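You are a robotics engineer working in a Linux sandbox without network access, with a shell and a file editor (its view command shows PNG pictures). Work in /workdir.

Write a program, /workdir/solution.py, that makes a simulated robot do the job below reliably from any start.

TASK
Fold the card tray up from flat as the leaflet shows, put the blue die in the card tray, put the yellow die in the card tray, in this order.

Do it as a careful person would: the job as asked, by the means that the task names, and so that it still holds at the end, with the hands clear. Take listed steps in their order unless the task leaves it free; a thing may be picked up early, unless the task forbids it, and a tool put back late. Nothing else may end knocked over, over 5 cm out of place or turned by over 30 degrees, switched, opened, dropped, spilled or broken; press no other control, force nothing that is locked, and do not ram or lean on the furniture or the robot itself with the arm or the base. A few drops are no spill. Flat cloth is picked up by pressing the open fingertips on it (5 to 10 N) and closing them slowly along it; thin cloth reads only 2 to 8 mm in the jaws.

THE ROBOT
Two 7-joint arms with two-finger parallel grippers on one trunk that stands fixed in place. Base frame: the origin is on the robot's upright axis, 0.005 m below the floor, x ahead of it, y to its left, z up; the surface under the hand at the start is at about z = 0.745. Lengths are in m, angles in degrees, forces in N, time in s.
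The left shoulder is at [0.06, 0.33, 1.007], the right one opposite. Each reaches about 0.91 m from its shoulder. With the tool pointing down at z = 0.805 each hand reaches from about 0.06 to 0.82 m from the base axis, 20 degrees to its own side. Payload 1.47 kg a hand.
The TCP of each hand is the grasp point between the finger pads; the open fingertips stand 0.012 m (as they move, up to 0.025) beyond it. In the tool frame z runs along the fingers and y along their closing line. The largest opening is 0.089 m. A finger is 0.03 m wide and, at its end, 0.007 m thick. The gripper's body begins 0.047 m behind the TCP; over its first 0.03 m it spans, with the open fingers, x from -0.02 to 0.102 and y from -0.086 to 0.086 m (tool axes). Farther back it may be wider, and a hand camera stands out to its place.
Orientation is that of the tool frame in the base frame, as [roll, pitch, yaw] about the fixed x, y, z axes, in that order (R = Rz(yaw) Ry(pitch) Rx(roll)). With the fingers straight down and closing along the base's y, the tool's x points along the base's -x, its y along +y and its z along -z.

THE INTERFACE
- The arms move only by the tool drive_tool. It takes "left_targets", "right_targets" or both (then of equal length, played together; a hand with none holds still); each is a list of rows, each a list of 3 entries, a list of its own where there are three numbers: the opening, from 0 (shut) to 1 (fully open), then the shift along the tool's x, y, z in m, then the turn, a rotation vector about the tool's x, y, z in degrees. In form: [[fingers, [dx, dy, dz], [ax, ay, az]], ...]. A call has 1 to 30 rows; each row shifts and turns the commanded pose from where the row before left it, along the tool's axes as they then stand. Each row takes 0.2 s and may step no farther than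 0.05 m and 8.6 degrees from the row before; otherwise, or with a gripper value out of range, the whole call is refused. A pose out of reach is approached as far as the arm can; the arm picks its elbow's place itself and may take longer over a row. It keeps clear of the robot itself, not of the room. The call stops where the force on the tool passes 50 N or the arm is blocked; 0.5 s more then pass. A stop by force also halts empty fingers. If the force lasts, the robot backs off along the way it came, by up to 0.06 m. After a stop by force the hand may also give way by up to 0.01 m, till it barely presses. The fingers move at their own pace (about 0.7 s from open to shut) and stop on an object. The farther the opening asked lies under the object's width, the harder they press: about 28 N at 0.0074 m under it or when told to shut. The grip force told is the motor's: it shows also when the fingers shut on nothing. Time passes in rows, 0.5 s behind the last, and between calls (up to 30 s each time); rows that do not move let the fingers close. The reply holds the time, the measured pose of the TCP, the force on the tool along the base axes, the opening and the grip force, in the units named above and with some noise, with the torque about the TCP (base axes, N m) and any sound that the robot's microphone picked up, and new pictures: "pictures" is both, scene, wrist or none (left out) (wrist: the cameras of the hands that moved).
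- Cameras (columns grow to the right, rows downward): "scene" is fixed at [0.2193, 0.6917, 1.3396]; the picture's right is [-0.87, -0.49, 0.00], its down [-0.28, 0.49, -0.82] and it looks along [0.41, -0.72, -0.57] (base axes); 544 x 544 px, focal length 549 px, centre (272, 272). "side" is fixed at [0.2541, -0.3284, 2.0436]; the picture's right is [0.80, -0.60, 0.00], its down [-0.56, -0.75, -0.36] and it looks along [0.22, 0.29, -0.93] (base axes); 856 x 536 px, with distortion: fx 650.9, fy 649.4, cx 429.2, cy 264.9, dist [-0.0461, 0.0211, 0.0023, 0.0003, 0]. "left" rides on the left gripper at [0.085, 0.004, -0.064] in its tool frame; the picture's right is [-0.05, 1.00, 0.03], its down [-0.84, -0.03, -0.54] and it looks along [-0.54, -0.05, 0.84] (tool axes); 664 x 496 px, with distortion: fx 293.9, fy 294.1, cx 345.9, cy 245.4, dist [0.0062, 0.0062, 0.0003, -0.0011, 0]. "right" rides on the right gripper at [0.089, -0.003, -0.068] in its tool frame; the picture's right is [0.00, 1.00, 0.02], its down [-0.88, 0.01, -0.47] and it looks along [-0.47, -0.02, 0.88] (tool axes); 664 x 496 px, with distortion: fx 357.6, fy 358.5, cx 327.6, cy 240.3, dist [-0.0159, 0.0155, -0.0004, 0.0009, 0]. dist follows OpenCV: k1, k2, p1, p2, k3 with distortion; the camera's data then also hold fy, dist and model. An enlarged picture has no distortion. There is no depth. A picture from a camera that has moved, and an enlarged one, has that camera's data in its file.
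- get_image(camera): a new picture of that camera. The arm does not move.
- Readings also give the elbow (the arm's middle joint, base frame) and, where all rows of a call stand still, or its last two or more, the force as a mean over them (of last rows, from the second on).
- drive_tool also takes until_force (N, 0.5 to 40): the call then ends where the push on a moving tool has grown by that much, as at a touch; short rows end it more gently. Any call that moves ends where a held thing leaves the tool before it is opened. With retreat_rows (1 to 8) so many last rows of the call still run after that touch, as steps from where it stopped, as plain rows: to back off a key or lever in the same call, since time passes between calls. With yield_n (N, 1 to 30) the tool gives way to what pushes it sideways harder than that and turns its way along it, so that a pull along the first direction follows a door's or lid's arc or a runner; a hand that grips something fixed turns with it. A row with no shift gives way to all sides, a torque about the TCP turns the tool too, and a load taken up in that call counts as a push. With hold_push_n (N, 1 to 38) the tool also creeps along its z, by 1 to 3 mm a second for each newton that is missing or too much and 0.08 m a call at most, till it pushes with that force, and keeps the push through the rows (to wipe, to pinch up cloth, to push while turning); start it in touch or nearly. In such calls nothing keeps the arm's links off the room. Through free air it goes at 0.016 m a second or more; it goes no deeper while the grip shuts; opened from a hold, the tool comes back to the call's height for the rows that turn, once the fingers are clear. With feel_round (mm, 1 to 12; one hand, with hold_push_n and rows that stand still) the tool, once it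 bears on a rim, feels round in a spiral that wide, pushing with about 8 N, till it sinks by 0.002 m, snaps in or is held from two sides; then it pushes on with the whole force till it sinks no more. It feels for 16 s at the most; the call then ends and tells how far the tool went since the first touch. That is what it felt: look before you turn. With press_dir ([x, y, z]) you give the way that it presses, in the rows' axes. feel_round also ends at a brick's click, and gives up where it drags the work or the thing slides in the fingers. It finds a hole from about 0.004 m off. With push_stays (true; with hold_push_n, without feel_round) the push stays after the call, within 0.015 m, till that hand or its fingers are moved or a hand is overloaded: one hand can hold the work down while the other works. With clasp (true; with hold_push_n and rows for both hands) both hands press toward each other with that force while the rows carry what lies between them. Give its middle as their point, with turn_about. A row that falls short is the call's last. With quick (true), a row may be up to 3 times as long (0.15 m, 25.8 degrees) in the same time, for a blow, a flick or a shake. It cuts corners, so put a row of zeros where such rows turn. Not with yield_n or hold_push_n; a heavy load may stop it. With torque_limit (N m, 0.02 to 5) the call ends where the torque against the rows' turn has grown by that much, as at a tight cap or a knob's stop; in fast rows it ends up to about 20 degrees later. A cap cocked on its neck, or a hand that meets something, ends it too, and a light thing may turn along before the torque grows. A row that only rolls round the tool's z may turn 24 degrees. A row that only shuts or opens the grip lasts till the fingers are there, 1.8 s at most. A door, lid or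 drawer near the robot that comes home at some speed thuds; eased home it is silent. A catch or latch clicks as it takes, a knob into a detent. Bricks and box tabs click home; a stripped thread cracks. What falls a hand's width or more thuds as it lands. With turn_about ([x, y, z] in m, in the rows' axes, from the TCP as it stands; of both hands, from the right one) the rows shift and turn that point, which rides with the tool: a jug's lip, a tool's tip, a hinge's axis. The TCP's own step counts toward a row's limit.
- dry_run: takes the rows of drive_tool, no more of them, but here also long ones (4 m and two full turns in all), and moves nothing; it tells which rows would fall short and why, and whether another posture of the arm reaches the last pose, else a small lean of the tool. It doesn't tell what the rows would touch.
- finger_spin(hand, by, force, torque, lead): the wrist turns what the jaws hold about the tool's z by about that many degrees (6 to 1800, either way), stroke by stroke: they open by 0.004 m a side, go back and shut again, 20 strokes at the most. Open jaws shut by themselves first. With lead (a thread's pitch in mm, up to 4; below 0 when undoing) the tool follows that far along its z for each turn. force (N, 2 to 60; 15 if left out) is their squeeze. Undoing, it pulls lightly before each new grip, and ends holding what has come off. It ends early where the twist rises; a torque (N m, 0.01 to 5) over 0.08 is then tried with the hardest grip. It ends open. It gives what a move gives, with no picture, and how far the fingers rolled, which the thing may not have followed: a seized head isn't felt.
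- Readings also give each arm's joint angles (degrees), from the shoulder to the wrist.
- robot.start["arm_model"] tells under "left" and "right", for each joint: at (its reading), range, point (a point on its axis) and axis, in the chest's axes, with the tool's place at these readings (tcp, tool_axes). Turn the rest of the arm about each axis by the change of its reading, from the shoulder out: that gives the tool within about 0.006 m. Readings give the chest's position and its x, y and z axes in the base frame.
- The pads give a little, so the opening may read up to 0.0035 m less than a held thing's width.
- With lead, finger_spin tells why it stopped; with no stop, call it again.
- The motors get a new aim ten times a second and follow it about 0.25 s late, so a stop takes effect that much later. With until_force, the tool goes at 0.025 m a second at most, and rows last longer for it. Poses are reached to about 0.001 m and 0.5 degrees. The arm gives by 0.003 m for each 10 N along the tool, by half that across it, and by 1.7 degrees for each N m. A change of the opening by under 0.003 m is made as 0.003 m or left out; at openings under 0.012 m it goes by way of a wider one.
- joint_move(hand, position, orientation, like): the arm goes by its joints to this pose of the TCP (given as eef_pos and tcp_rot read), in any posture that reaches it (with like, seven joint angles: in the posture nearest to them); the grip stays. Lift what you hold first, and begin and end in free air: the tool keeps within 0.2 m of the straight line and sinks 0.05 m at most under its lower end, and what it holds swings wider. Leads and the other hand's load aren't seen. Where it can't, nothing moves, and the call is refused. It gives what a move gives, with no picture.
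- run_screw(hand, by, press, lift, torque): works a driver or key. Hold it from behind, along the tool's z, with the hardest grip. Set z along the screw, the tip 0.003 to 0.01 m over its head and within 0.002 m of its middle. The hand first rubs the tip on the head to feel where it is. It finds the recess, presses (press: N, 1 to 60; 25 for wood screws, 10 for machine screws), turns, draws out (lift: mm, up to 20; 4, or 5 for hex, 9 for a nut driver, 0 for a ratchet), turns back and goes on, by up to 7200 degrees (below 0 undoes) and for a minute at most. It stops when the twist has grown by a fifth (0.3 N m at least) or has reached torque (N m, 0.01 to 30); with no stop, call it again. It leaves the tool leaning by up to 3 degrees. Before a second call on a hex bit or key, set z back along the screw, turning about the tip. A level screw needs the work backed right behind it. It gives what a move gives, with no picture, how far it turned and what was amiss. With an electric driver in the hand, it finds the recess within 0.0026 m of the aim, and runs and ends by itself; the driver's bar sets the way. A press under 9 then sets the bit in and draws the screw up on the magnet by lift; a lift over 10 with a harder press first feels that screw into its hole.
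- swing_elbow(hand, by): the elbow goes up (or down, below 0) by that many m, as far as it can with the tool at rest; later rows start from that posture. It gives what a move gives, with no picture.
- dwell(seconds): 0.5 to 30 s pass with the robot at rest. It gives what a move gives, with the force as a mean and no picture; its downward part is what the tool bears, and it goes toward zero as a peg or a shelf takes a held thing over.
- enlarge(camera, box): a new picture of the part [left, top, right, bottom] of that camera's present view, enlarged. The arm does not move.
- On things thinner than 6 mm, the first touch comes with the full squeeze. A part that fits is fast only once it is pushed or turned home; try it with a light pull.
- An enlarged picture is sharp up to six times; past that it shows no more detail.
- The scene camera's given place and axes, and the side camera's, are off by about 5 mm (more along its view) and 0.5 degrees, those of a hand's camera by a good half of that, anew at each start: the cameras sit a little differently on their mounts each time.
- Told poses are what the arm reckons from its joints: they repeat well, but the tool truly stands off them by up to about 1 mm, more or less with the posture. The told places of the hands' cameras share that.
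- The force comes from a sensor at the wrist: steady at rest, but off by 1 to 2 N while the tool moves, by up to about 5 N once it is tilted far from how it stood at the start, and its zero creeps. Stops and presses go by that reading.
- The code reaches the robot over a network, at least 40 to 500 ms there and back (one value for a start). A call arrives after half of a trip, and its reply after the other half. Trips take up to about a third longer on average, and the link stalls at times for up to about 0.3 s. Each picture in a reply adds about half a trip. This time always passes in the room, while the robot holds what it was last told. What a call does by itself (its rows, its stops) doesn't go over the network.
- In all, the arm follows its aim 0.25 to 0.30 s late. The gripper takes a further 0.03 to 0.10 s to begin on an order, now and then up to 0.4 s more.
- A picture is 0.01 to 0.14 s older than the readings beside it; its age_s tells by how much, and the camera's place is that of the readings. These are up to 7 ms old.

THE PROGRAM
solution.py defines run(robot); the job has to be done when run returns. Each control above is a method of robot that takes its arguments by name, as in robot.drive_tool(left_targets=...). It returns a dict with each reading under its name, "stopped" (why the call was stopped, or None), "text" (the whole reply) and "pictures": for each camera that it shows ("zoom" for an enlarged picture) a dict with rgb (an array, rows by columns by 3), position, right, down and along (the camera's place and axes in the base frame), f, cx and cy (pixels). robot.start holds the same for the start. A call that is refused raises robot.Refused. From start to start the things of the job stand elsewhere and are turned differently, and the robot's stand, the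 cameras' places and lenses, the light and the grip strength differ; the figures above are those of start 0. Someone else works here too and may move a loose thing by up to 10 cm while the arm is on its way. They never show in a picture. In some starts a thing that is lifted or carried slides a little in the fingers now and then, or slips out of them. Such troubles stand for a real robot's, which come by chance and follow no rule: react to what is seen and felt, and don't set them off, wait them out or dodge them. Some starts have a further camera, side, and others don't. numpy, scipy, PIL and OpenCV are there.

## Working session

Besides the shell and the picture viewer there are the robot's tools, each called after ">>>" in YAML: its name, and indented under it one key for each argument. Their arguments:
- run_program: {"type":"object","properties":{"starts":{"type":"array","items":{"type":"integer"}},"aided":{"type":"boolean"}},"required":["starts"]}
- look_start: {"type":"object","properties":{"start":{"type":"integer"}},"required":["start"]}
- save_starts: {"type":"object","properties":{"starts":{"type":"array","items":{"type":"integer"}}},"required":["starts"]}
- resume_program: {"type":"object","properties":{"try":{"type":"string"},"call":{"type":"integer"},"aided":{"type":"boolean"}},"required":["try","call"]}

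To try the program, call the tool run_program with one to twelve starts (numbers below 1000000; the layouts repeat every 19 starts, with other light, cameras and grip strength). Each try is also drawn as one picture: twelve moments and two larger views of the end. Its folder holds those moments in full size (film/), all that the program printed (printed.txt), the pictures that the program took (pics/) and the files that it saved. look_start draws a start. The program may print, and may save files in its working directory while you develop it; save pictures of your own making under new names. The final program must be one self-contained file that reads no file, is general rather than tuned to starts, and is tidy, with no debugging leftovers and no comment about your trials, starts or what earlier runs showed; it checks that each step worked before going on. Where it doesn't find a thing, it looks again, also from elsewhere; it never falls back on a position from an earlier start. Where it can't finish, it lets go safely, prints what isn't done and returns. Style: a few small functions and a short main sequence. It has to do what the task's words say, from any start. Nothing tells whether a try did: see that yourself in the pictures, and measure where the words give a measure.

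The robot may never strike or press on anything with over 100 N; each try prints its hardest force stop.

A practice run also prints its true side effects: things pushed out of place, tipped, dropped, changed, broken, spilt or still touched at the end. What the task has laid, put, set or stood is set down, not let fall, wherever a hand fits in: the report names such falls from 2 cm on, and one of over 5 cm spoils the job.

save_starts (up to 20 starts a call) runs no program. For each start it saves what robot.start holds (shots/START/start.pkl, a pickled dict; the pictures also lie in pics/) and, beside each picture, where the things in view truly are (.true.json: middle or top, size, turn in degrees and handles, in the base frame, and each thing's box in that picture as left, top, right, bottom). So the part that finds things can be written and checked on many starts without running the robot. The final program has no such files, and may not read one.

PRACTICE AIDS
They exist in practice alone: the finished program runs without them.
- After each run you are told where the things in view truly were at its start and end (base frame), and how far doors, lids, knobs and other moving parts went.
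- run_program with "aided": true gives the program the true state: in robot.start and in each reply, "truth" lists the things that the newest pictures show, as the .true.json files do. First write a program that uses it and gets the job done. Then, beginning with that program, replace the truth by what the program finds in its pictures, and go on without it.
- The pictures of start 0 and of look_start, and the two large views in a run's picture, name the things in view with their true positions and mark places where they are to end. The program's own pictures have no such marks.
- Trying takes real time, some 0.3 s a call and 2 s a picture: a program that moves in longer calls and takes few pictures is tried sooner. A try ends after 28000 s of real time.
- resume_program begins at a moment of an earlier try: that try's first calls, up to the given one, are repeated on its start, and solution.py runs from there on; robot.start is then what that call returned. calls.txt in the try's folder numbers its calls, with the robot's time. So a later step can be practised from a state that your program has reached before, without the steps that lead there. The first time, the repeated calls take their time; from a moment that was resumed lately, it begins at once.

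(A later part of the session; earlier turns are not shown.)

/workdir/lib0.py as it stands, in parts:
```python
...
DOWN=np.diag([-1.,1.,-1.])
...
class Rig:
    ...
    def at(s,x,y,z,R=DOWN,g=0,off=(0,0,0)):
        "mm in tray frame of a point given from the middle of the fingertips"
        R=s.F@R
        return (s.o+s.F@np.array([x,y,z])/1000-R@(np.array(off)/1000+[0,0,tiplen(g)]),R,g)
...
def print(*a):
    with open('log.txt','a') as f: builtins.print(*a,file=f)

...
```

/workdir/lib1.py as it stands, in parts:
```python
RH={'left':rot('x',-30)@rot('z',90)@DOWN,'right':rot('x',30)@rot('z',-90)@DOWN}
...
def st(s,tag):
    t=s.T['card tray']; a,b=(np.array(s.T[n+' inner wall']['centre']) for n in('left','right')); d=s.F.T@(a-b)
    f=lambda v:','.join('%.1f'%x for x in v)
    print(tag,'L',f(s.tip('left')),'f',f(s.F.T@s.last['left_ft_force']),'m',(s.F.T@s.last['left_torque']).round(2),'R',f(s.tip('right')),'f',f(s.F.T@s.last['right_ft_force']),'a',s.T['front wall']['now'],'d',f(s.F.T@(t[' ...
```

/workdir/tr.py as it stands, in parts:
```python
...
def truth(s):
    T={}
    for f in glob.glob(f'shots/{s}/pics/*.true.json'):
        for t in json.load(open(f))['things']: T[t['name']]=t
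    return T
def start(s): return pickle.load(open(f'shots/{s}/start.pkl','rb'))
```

```bash
cd /workdir && cat e10.py && echo ------- && cat e13.py && echo ------ && cat tr.py rect.py top.py mont.py last.sh log.sh
```

```text
def run(robot):
    s=init(robot); s.say('','scene left right')
    pin(s,'left',-8,45,(5,0)); wall(s,'back wall',-1)
    pin(s,'left',8,45,(-5,0),z=25); wall(s,'front wall',1); s.zoom('scene')
    if s.T['front wall']['now']<50: return
    pin(s,'left',0,50,z=25); ears(s,'right'); park(s,'right'); park(s,'left',DOWN)
    pin(s,'right',0,42); ears(s,'left'); park(s,'left'); outer(s,'left'); park(s,'left'); park(s,'right')
    pin(s,'left',0,42); outer(s,'right'); park(s,'right',DOWN); s.say('outer','left'); s.zoom('scene')
    roll(s,'right',(5,8,11)); park(s,'right'); park(s,'left',DOWN); s.zoom('scene')
-------
def run(robot):
    s=init(robot); s.say('','scene left right'); s.pins={'left':np.zeros(3)}
    roll(s,'right'); seat(s,'right'); park(s,'right'); park(s,'left',DOWN)
    pin(s,'right',0,32); roll(s,'left'); seat(s,'left'); park(s,'left'); park(s,'right'); s.say('end'); s.zoom('scene')
------
import json,glob,pickle
def truth(s):
    T={}
    for f in glob.glob(f'shots/{s}/pics/*.true.json'):
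        for t in json.load(open(f))['things']: T[t['name']]=t
    return T
def start(s): return pickle.load(open(f'shots/{s}/start.pkl','rb'))
import numpy as np,cv2,json
def loadpic(p):
    d=json.load(open(p[:-4]+'.json')); d={k:(np.array(v) if isinstance(v,list) else v) for k,v in d.items()}
    d['rgb']=cv2.imread(p)[...,::-1].copy(); return d
def project(c,P):
    d=np.asarray(P)-c['position']; z=d@c['along']; x=d@c['right']/z; y=d@c['down']/z
    if 'dist' in c:
        k1,k2,p1,p2,k3=c['dist']; r=x*x+y*y; g=1+k1*r+k2*r*r+k3*r**3
        x,y=x*g+2*p1*x*y+p2*(r+2*x*x),y*g+p1*(r+2*y*y)+2*p2*x*y
    return np.stack([c['cx']+c['f']*x,c['cy']+c.get('fy',c['f'])*y],-1)
def rect(c,o,yaw,hu,hv,res):
    u,v=np.meshgrid(np.arange(-hu,hu,res),np.arange(-hv,hv,res)); a=np.radians(yaw)
    P=np.stack([o[0]+u*np.cos(a)-v*np.sin(a),o[1]+u*np.sin(a)+v*np.cos(a),0*u+o[2]],-1)
    m=project(c,P).astype(np.float32)
    return cv2.remap(c['rgb'],m[...,0],m[...,1],cv2.INTER_CUBIC)
import numpy as np,cv2,sys
from tr import *; from rect import *
ims=[]
for s in range(19):
    T=truth(s); st=start(s); t=T['card tray']; z=t['foot_top_z'][0]
    L=T.get('card tray leaflet')
    print(s,t['centre'][:2],round((t['yaw']+180)%180-90),'z',z,'leaf',L and (L['centre'],round(L['yaw']+90),L['size']),*[T[n]['centre'][:2] if n in T else None for n in('blue die','yellow die')],list(st['pictures']))
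    x,y=np.meshgrid(np.arange(1.05,0.15,-0.004),np.arange(0.55,-0.55,-0.004),indexing='ij'); P=np.stack([x,y,0*x+z],-1)
    acc=[]
    for n in('left','right','scene'):
        c={k:(np.array(v) if isinstance(v,list) else v) for k,v in st['pictures'][n].items()}
        m=project(c,P).astype(np.float32); ok=((P-c['position'])@c['along']>0.05)&(m[...,0]>0)&(m[...,1]>0)&(m[...,0]<c['rgb'].shape[1]-1)&(m[...,1]<c['rgb'].shape[0]-1)
        im=cv2.remap(c['rgb'],m[...,0],m[...,1],cv2.INTER_AREA); acc.append((im,ok&(im.max(2)>(70 if n!='scene' else -1))))
    o=np.zeros_like(acc[0][0])
    for im,ok in acc[::-1]: o[ok]=im[ok]
    o=o[...,::-1].copy(); cv2.putText(o,str(s),(3,15),0,0.6,(0,255,255),2)
    f=lambda X,Y:(int((0.55-Y)/0.004),int((1.05-X)/0.004)); cv2.rectangle(o,f(0.49+.114,.212),f(0.49-.114,-.212),(0,0,255),1); ims.append(o)
ims.append(0*ims[0]); cv2.imwrite('/tmp/m.png',np.vstack([np.hstack(ims[i:i+5]) for i in range(0,20,5)]))
import sys,cv2,numpy as np
# usage: mont.py out cols height files...
out,cols,h=sys.argv[1],int(sys.argv[2]),int(sys.argv[3])
ims=[]
for f in sys.argv[4:]:
    i=cv2.imread(f); i=cv2.resize(i,(int(i.shape[1]*h/i.shape[0]),h),interpolation=cv2.INTER_AREA)
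    cv2.putText(i,f.split('/')[-1][:-4],(3,14),0,0.5,(0,255,255),1,cv2.LINE_AA); ims.append(i)
rows=[np.hstack(ims[k:k+cols]) for k in range(0,len(ims),cols)]
w=max(r.shape[1] for r in rows)
cv2.imwrite(out,np.vstack([np.pad(r,((0,0),(0,w-r.shape[1]),(0,0))) for r in rows]))
ls -d runs/*/ | sort | tail -1
for d in $(ls -d runs/*/ | sort | tail -${1:-1}); do echo $d; cat $(find $d -name log.txt); done
```

```bash
cd /workdir && python top.py && python mont.py /tmp/a.png 2 496 start0/pics/000_scene.png start0/pics/000_side.png start0/pics/000_left.png start0/pics/000_right.png
```

```text
0 [0.68, 0.041] 0 z 0.745 leaf None [0.618, 0.363] [0.6, -0.323] ['scene', 'right', 'left', 'side']
1 [0.403, 0.064] 37 z 0.733 leaf None [0.377, 0.324] [0.493, -0.298] ['scene', 'right', 'left', 'side']
2 [0.43, -0.056] 11 z 0.735 leaf None [0.403, 0.184] [0.468, -0.42] ['scene', 'right', 'left', 'side']
3 [0.494, 0.032] 2 z 0.736 leaf None [0.572, 0.286] [0.551, -0.357] ['scene', 'right', 'left', 'side']
4 [0.471, 0.018] -19 z 0.743 leaf None [0.458, 0.279] [0.562, -0.293] ['scene', 'right', 'left', 'side']
5 [0.592, -0.093] 25 z 0.747 leaf None [0.589, 0.297] [0.539, -0.302] ['scene', 'right', 'left', 'side']
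6 [0.471, 0.099] -5 z 0.748 leaf None [0.482, 0.347] [0.46, -0.281] ['scene', 'right', 'left', 'side']
7 [0.489, -0.09] -27 z 0.739 leaf None [0.479, 0.282] [0.454, -0.325] ['scene', 'right', 'left', 'side']
8 [0.474, 0.059] -24 z 0.734 leaf None [0.424, 0.283] [0.482, -0.273] ['scene', 'right', 'left', 'side']
9 [0.494, 0.073] -30 z 0.734 leaf None [0.429, 0.334] [0.526, -0.301] ['scene', 'right', 'left', 'side']
10 [0.524, -0.076] -13 z 0.739 leaf None [0.446, 0.294] [0.55, -0.367] ['scene', 'right', 'left', 'side']
11 [0.471, 0.021] 5 z 0.731 leaf None [0.525, 0.319] [0.472, -0.291] ['scene', 'right', 'left', 'side']
12 [0.632, -0.058] 8 z 0.73 leaf None [0.562, 0.32] [0.595, -0.29] ['scene', 'right', 'left', 'side']
13 [0.387, 0.001] 44 z 0.733 leaf ([0.703, 0.03, 0.866], 21, [0.42, 0.193, 0.265]) [0.354, 0.245] [0.4, -0.372] ['scene', 'right', 'left', 'side']
14 [0.648, 0.002] 2 z 0.744 leaf None [0.6, 0.364] [0.634, -0.266] ['scene', 'right', 'left', 'side']
15 [0.435, -0.036] 14 z 0.735 leaf None [0.469, 0.235] [0.518, -0.326] ['scene', 'right', 'left', 'side']
16 [0.634, -0.039] 20 z 0.735 leaf None [0.71, 0.342] [0.638, -0.297] ['scene', 'right', 'left', 'side']
17 [0.526, -0.057] 34 z 0.734 leaf None [0.453, 0.305] [0.567, -0.299] ['scene', 'right', 'left', 'side']
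18 [0.421, -0.037] -16 z 0.739 leaf ([0.698, -0.126, 0.871], 10, [0.42, 0.193, 0.265]) [0.414, 0.205] [0.457, -0.357] ['scene', 'right', 'left', 'side']
```

View /tmp/m.png

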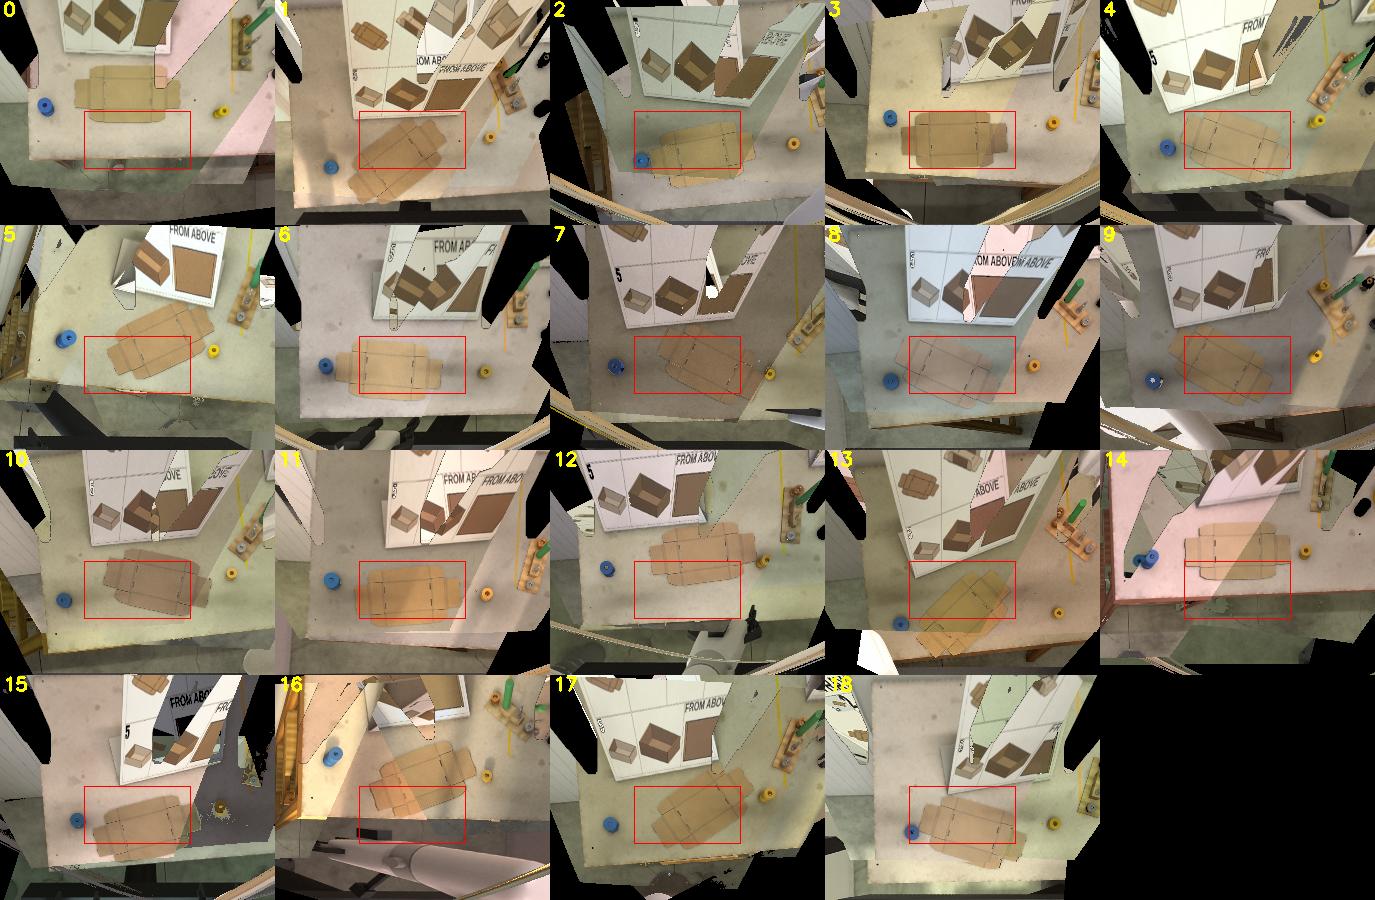

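View /tmp/a.png

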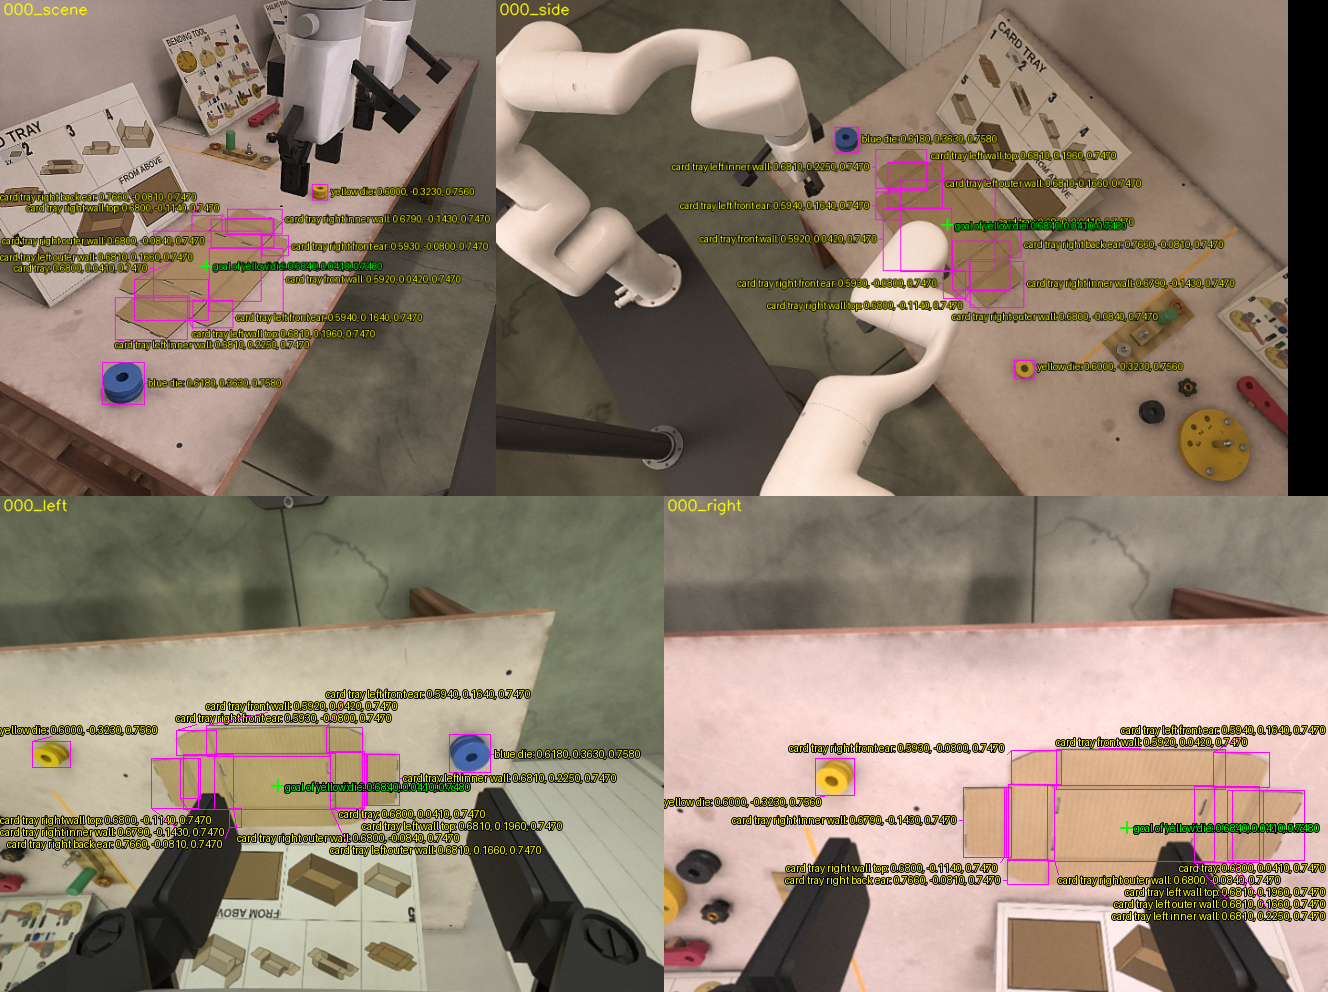

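```bash
cd /workdir && ls runs/02[0-9]_start3/pics/*.png | tr '\n' ' '; cat runs/022_start3/pics/*left.json | head -c 900; python - <<'E'
from tr import *
s=start(0); print(s.keys()); print({k:(v if k!='rgb' else v.shape) for k,v in s['pictures']['left'].items()}); print(s['arm_model']['left'])
print(truth(0)['blue die'],truth(0)['card tray inside'])
E
```

```text
runs/020_start3/pics/026_side.png runs/020_start3/pics/027_scene.png runs/020_start3/pics/028_left.png runs/020_start3/pics/029_right.png runs/020_start3/pics/155_left.png runs/020_start3/pics/156_scene.png runs/020_start3/pics/157_zoom.png runs/020_start3/pics/166_zoom.png runs/020_start3/pics/170_zoom.png runs/020_start3/pics/174_zoom.png runs/020_start3/pics/178_right.png runs/020_start3/pics/182_right.png runs/020_start3/pics/189_zoom.png runs/021_start3/pics/003_side.png runs/021_start3/pics/004_scene.png runs/021_start3/pics/005_left.png runs/021_start3/pics/006_right.png runs/021_start3/pics/052_scene.png runs/021_start3/pics/053_zoom.png runs/022_start3/pics/031_side.png runs/022_start3/pics/032_scene.png runs/022_start3/pics/033_left.png runs/022_start3/pics/034_right.png runs/022_start3/pics/063_scene.png runs/022_start3/pics/064_zoom.png runs/022_start3/pics/168_left.png runs/022_start3/pics/169_zoom.png runs/022_start3/pics/178_zoom.png runs/022_start3/pics/182_zoom.png runs/022_start3/pics/187_zoom.png runs/022_start3/pics/192_right.png runs/022_start3/pics/195_right.png runs/022_start3/pics/202_zoom.png runs/023_start3/pics/203_side.png runs/023_start3/pics/204_scene.png runs/023_start3/pics/205_left.png runs/023_start3/pics/206_right.png runs/023_start3/pics/232_left.png runs/023_start3/pics/235_left.png runs/023_start3/pics/236_right.png runs/023_start3/pics/246_right.png runs/023_start3/pics/265_scene.png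 runs/023_start3/pics/266_zoom.png runs/024_start3/pics/169_side.png runs/024_start3/pics/170_scene.png runs/024_start3/pics/171_left.png runs/024_start3/pics/172_right.png runs/024_start3/pics/243_scene.png runs/024_start3/pics/244_zoom.png runs/025_start3/pics/183_side.png runs/025_start3/pics/184_scene.png runs/025_start3/pics/185_left.png runs/025_start3/pics/186_right.png runs/026_start3/pics/185_side.png runs/026_start3/pics/186_scene.png runs/026_start3/pics/187_left.png runs/026_start3/pics/188_right.png runs/027_start3/pics/185_side.png runs/027_start3/pics/186_scene.png runs/027_start3/pics/187_left.png runs/027_start3/pics/188_right.png runs/028_start3/pics/170_side.png runs/028_start3/pics/171_scene.png runs/028_start3/pics/172_left.png runs/028_start3/pics/173_right.png runs/028_start3/pics/242_scene.png runs/028_start3/pics/243_zoom.png runs/029_start3/pics/243_side.png runs/029_start3/pics/244_scene.png runs/029_start3/pics/245_left.png runs/029_start3/pics/246_right.png runs/029_start3/pics/308_scene.png runs/029_start3/pics/309_zoom.png {"position": [0.4828, 0.0488, 0.8678], "right": [-0.9939, -0.0787, -0.0771], "down": [-0.0744, 0.9955, -0.0582], "along": [0.0813, -0.0522, -0.9953], "f": 340.5, "cx": 323.2, "cy": 255.6, "fy": 341.3, "dist": [0.0482, -0.0308, 0.0003, -0.0003, 0], "model": "radial", "age_s": 0.069}{"position": [0.4855, 0.0448, 0.8679], "right": [-0.9944, -0.0675, -0.0823], "down": [-0.0626, 0.9962, -0.0609], "along": [0.0861, -0.0554, -0.9948], "f": 340.5, "cx": 323.2, "cy": 255.6, "fy": 341.3, "dist": [0.0482, -0.0308, 0.0003, -0.0003, 0], "model": "radial", "age_s": 0.086}dict_keys(['stopped', 'text', 'time_s', 'left_eef_pos', 'left_tcp_rot', 'left_ft_force', 'left_torque', 'left_opening', 'left_grasp_force', 'left_joint angles', 'left_elbow',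 'right_eef_pos', 'right_tcp_rot', 'right_ft_force', 'right_torque', 'right_opening', 'right_grasp_force', 'right_joint angles', 'right_elbow', 'chest position', 'chest axes', 'pictures', 'arm_model'])
{'position': array([0.3369, 0.1936, 1.1427]), 'right': array([ 0.0542,  0.9982, -0.0283]), 'down': array([ 0.8388, -0.0301,  0.5436]), 'along': array([ 0.5418, -0.0532, -0.8388]), 'f': 293.9, 'cx': 345.9, 'cy': 245.4, 'fy': 294.1, 'dist': array([ 0.0062,  0.0062,  0.0003, -0.0011,  0.    ]), 'model': 'radial', 'age_s': 0.036, 'rgb': (496, 664, 3)}
{'at': [72.66, -24.64, -41.04, 115.74, -15.96, 83.59, -143.83], 'range': [[-175.0, 175.0], [-116.0, 118.0], [-175.0, 175.0], [-3.0, 181.0], [-175.0, 175.0], [-95.0, 178.0], [-175.0, 175.0]], 'point': [[0.06, 0.33, 0.0], [0.06, 0.33, 0.0], [0.0236, 0.4466, 0.2663], [0.0672, 0.4225, 0.2828], [0.3614, 0.2341, 0.3187], [0.3614, 0.2341, 0.3187], [0.4228, 0.1893, 0.2217]], 'axis': [[0.0, 0.0, -1.0], [0.9546, 0.298, 0.0], [0.1242, -0.398, -0.909], [0.5421, 0.7945, -0.2738], [-0.8026, 0.586, 0.1115], [0.5897, 0.8077, -0.0005], [0.0002, 0.0005, 1.0]], 'slides': [False, False, False, False, False, False, False], 'tcp': [0.4227, 0.1892, 0.0719], 'tool_axes': [[-1.0, -0.0007, 0.0002], [-0.0007, 1.0, -0.0005], [-0.0002, -0.0005, -1.0]]}
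{'name': 'blue die', 'centre': [0.618, 0.363, 0.758], 'size': [0.056, 0.056, 0.026], 'yaw': -1.0, 'tilt': 0, 'foot_top_z': [0.745, 0.771], 'box': [449, 238, 490, 276]} {'name': 'card tray inside', 'top': [0.684, 0.041, 0.748], 'size': [0.152, 0.096], 'yaw': -90.0}
```

```bash
cd /workdir && python mont.py /tmp/a.png 2 496 runs/022_start3/pics/033_left.png runs/022_start3/pics/168_left.png runs/023_start3/pics/236_right.png runs/023_start3/pics/235_left.png
```

```text
(no output)
```

View /tmp/a.png

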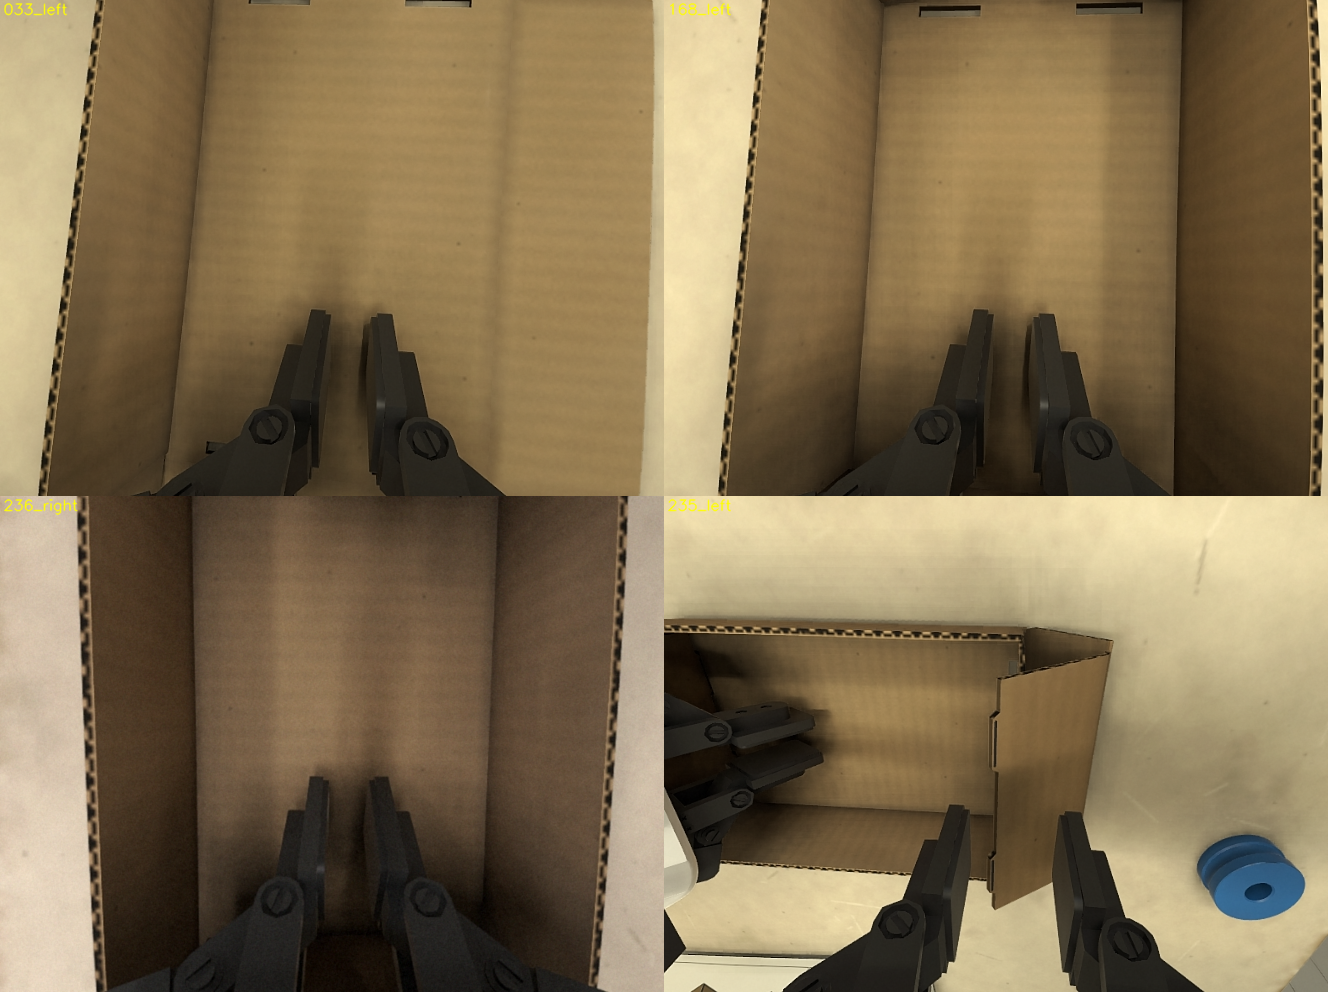

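```bash
cd /workdir
cat > v1.py <<'E'
import numpy as np,cv2,time
from tr import *
from scipy.spatial.transform import Rotation
def rot(ax,deg): return Rotation.from_euler(ax,deg,degrees=True).as_matrix()
class View:
    def __init__(s,p):
        s.p=p; s.rgb=np.asarray(p['rgb']); s.place=np.array(p['position'])*1000; s.axes=np.array([p['right'],p['down'],p['along']]).T
    def project(s,P):
        d=(P-s.place)@s.axes; z=np.maximum(d[...,2],1); x,y=d[...,0]/z,d[...,1]/z
        k1,k2,p1,p2,k3=s.p.get('dist',np.zeros(5)); r=np.minimum(x*x+y*y,2.5); g=1+k1*r+k2*r*r+k3*r**3
        x,y=x*g+2*p1*x*y+p2*(r+2*x*x),y*g+p1*(r+2*y*y)+2*p2*x*y
        return np.stack([s.p['cx']+s.p['f']*x,s.p['cy']+s.p.get('fy',s.p['f'])*y],-1).astype(np.float32)
    def sample(s,im,P): return cv2.remap(im,s.project(P),None,cv2.INTER_LINEAR)
RES=2.
XS,YS=np.arange(100,950,RES),np.arange(-600,600,RES)
def plan(v,z):
    P=np.stack([*np.meshgrid(XS,YS,indexing='ij'),np.full((len(XS),len(YS)),z)],-1)
    ok=v.sample(np.ones(v.rgb.shape[:2],np.float32),P)>0.99
    return v.sample(cv2.GaussianBlur(v.rgb.astype(np.float32),(0,0),0.7),P),cv2.erode(ok.astype(np.uint8),np.ones((7,7)))
def field(im,ok):
    L=np.log(im+10); L=cv2.GaussianBlur(np.dstack([L.mean(2),2*(L[...,0]-L[...,2])]),(0,0),0.8)
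    g=cv2.Sobel(L,-1,0,1)/8+1j*cv2.Sobel(L,-1,1,0)/8
    t=(g*g).sum(2)
    return t/(abs(t)+0.03**2)*ok
Q=[(114,0),(114,95),(110,127),(96.5,152),(63,152),(58.7,158),(55.7,209),(43,209),(42,212),(22,212),(21,209),(0,209)]
def outline():
    P=[];N=[]
    for a,b in zip(np.array(Q[:-1]),np.array(Q[1:])):
        n=int(np.hypot(*(b-a))/2)
        for u in (np.arange(n)+.5)/n:
            for m in([1,1],[1,-1],[-1,1],[-1,-1]):
                P.append(complex(*((a+u*(b-a))*m))); d=complex(*((b-a)*m)); N.append(1j*d/abs(d))
    return np.array(P),np.array(N)
def ch(f): return np.dstack([f.real,f.imag]).astype(np.float32)
def blank(F):
    P,N=outline(); F=cv2.GaussianBlur(ch(F),(0,0),2)[::2,::2]; best=[]
    F=np.pad(F,((56,56),(56,56),(0,0)))
    for yaw in range(-90,90,2):
        w=np.exp(1j*np.radians(yaw)); T=np.zeros((113,113),complex); p=P*w/4+56.5+56.5j
        np.add.at(T,(p.real.astype(int),p.imag.astype(int)),(N*w)**2/len(P))
        S=cv2.matchTemplate(F,ch(T),cv2.TM_CCORR); i,j=np.unravel_index(S.argmax(),S.shape); best.append((S.max(),XS[2*i],YS[2*j],yaw))
    b=max(best); return b,max(x[0] for x in best if abs((x[3]-b[3]+90)%180-90)>12)
def edge(Fs,c):
    best=[]
    for a in np.arange(-20,20.1,0.5):
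        n=np.exp(1j*np.radians(a)); off=np.arange(-380,-30,RES); p=complex(*c)+n*(off[:,None]+1j*np.arange(-450,450,4.))
        m=np.dstack([(p.imag-YS[0])/RES,(p.real-XS[0])/RES]).astype(np.float32); S=[]
        for F in Fs:
            S.append(cv2.dilate(cv2.remap((F/n**2).real.astype(np.float32),m,None,1).mean(1),np.ones((5,1)))[:,0])
        S=np.sqrt(np.maximum(S,0)).mean(0)**2
        best+=[(S[k],off[k],a) for k in range(len(off))]
    b=max(best); return b,max(x for x in best if abs(x[1]-b[1])>40)
if __name__=='__main__':
  ims=[]
  for s in range(19):
    T=truth(s)['card tray']; st=start(s); t0=time.time()
    V=[View(st['pictures'][n]) for n in('left','right','scene')]; PL=[plan(v,740) for v in V]; Fs=[field(*p) for p in PL]
    b,b2=blank(sum(Fs))
    w=np.exp(1j*np.radians(b[3])); G=(XS[:,None]+1j*YS-complex(b[1],b[2]))/w; out=(abs(G.real)>126)|(abs(G.imag)>225)
    e,e2=edge([F*out for F in Fs],b[1:3])
    print(s,'blank %.2f/%.2f'%(b[0],b2),np.round(np.array(b[1:3])-np.array(T['centre'][:2])*1000),b[3]-((T['yaw']+180)%180-90),'edge %.2f %.0f %.1f | %.2f %.0f %.1f'%(*e,*e2),'x %.0f'%(b[1]+e[1]),'%.1fs'%(time.time()-t0))
    o=sum(p[0]*p[1][...,None] for p in PL)/np.maximum(1,sum(p[1] for p in PL))[...,None]; o=o[...,::-1].astype(np.uint8).copy()
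    n=np.exp(1j*np.radians(e[2])); q=[complex(*b[1:3])+n*(e[1]+1j*k) for k in(-450,450)]
    cv2.line(o,*[(int((p.imag-YS[0])/RES),int((p.real-XS[0])/RES)) for p in q],(0,0,255),2)
    ims.append(cv2.resize(o[::-1,::-1],None,fx=.5,fy=.5,interpolation=cv2.INTER_AREA))
  ims.append(0*ims[0]); cv2.imwrite('/tmp/m.png',np.vstack([np.hstack(ims[i:i+5]) for i in range(0,20,5)]))
E
python v1.py
```

```text
0 blank 1.15/0.35 [ 4. -1.] 0.0 edge 0.76 -264 1.0 | 0.15 -222 -4.5 x 420 0.9s
1 blank 1.44/0.49 [1. 4.] 1.0 edge 0.15 -148 4.0 | 0.10 -234 0.5 x 256 0.8s
2 blank 1.15/0.52 [2. 0.] -1.0 edge 0.09 -200 5.0 | 0.08 -262 0.0 x 232 0.9s
3 blank 1.17/0.39 [-2.  0.] 0.0 edge 0.46 -154 -3.5 | 0.07 -334 0.5 x 338 0.9s
4 blank 1.31/0.50 [-3. -6.] 1.0 edge 0.48 -148 5.5 | 0.07 -190 12.0 x 320 0.9s
5 blank 0.65/0.40 [-24. -15.] -1.0 edge 0.37 -196 -6.0 | 0.08 -282 -19.0 x 372 0.8s
6 blank 1.36/0.34 [1. 1.] 1.0 edge 0.25 -186 1.0 | 0.07 -144 16.5 x 286 0.8s
7 blank 1.21/0.52 [-1. -6.] 1.0 edge 0.17 -214 1.0 | 0.10 -328 0.0 x 274 0.8s
8 blank 1.12/0.56 [-6. -7.] 0.0 edge 0.09 -304 0.0 | 0.08 -194 5.5 x 164 0.8s
9 blank 1.53/0.53 [-6. -1.] 0.0 edge 0.10 -220 7.0 | 0.06 -328 0.0 x 268 0.8s
10 blank 1.52/0.50 [-4.  0.] 1.0 edge 0.33 -234 6.5 | 0.10 -354 0.0 x 286 0.8s
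11 blank 1.41/0.36 [-7. -5.] -1.0 edge 0.09 -188 -3.5 | 0.09 -300 0.5 x 276 0.8s
12 blank 1.51/0.44 [-4.  2.] 0.0 edge 0.25 -262 3.0 | 0.06 -304 -4.5 x 366 0.8s
13 blank 0.75/0.46 [13. -5.] 0.0 edge 0.07 -174 6.5 | 0.07 -216 0.0 x 226 0.8s
14 blank 1.37/0.42 [4. 6.] 0.0 edge 0.56 -174 2.0 | 0.20 -224 -4.0 x 478 0.8s
15 blank 1.10/0.40 [5. 0.] 0.0 edge 0.09 -210 0.0 | 0.09 -268 0.0 x 230 0.9s
16 blank 1.04/0.37 [-2.  3.] 0.0 edge 0.36 -160 -1.0 | 0.09 -240 -11.5 x 472 0.8s
17 blank 1.29/0.48 [-6. -3.] 0.0 edge 0.45 -198 5.5 | 0.10 -240 -1.5 x 322 0.8s
18 blank 0.87/0.42 [-1.  1.] 0.0 edge 0.10 -242 0.0 | 0.07 -192 1.0 x 178 0.8s
```

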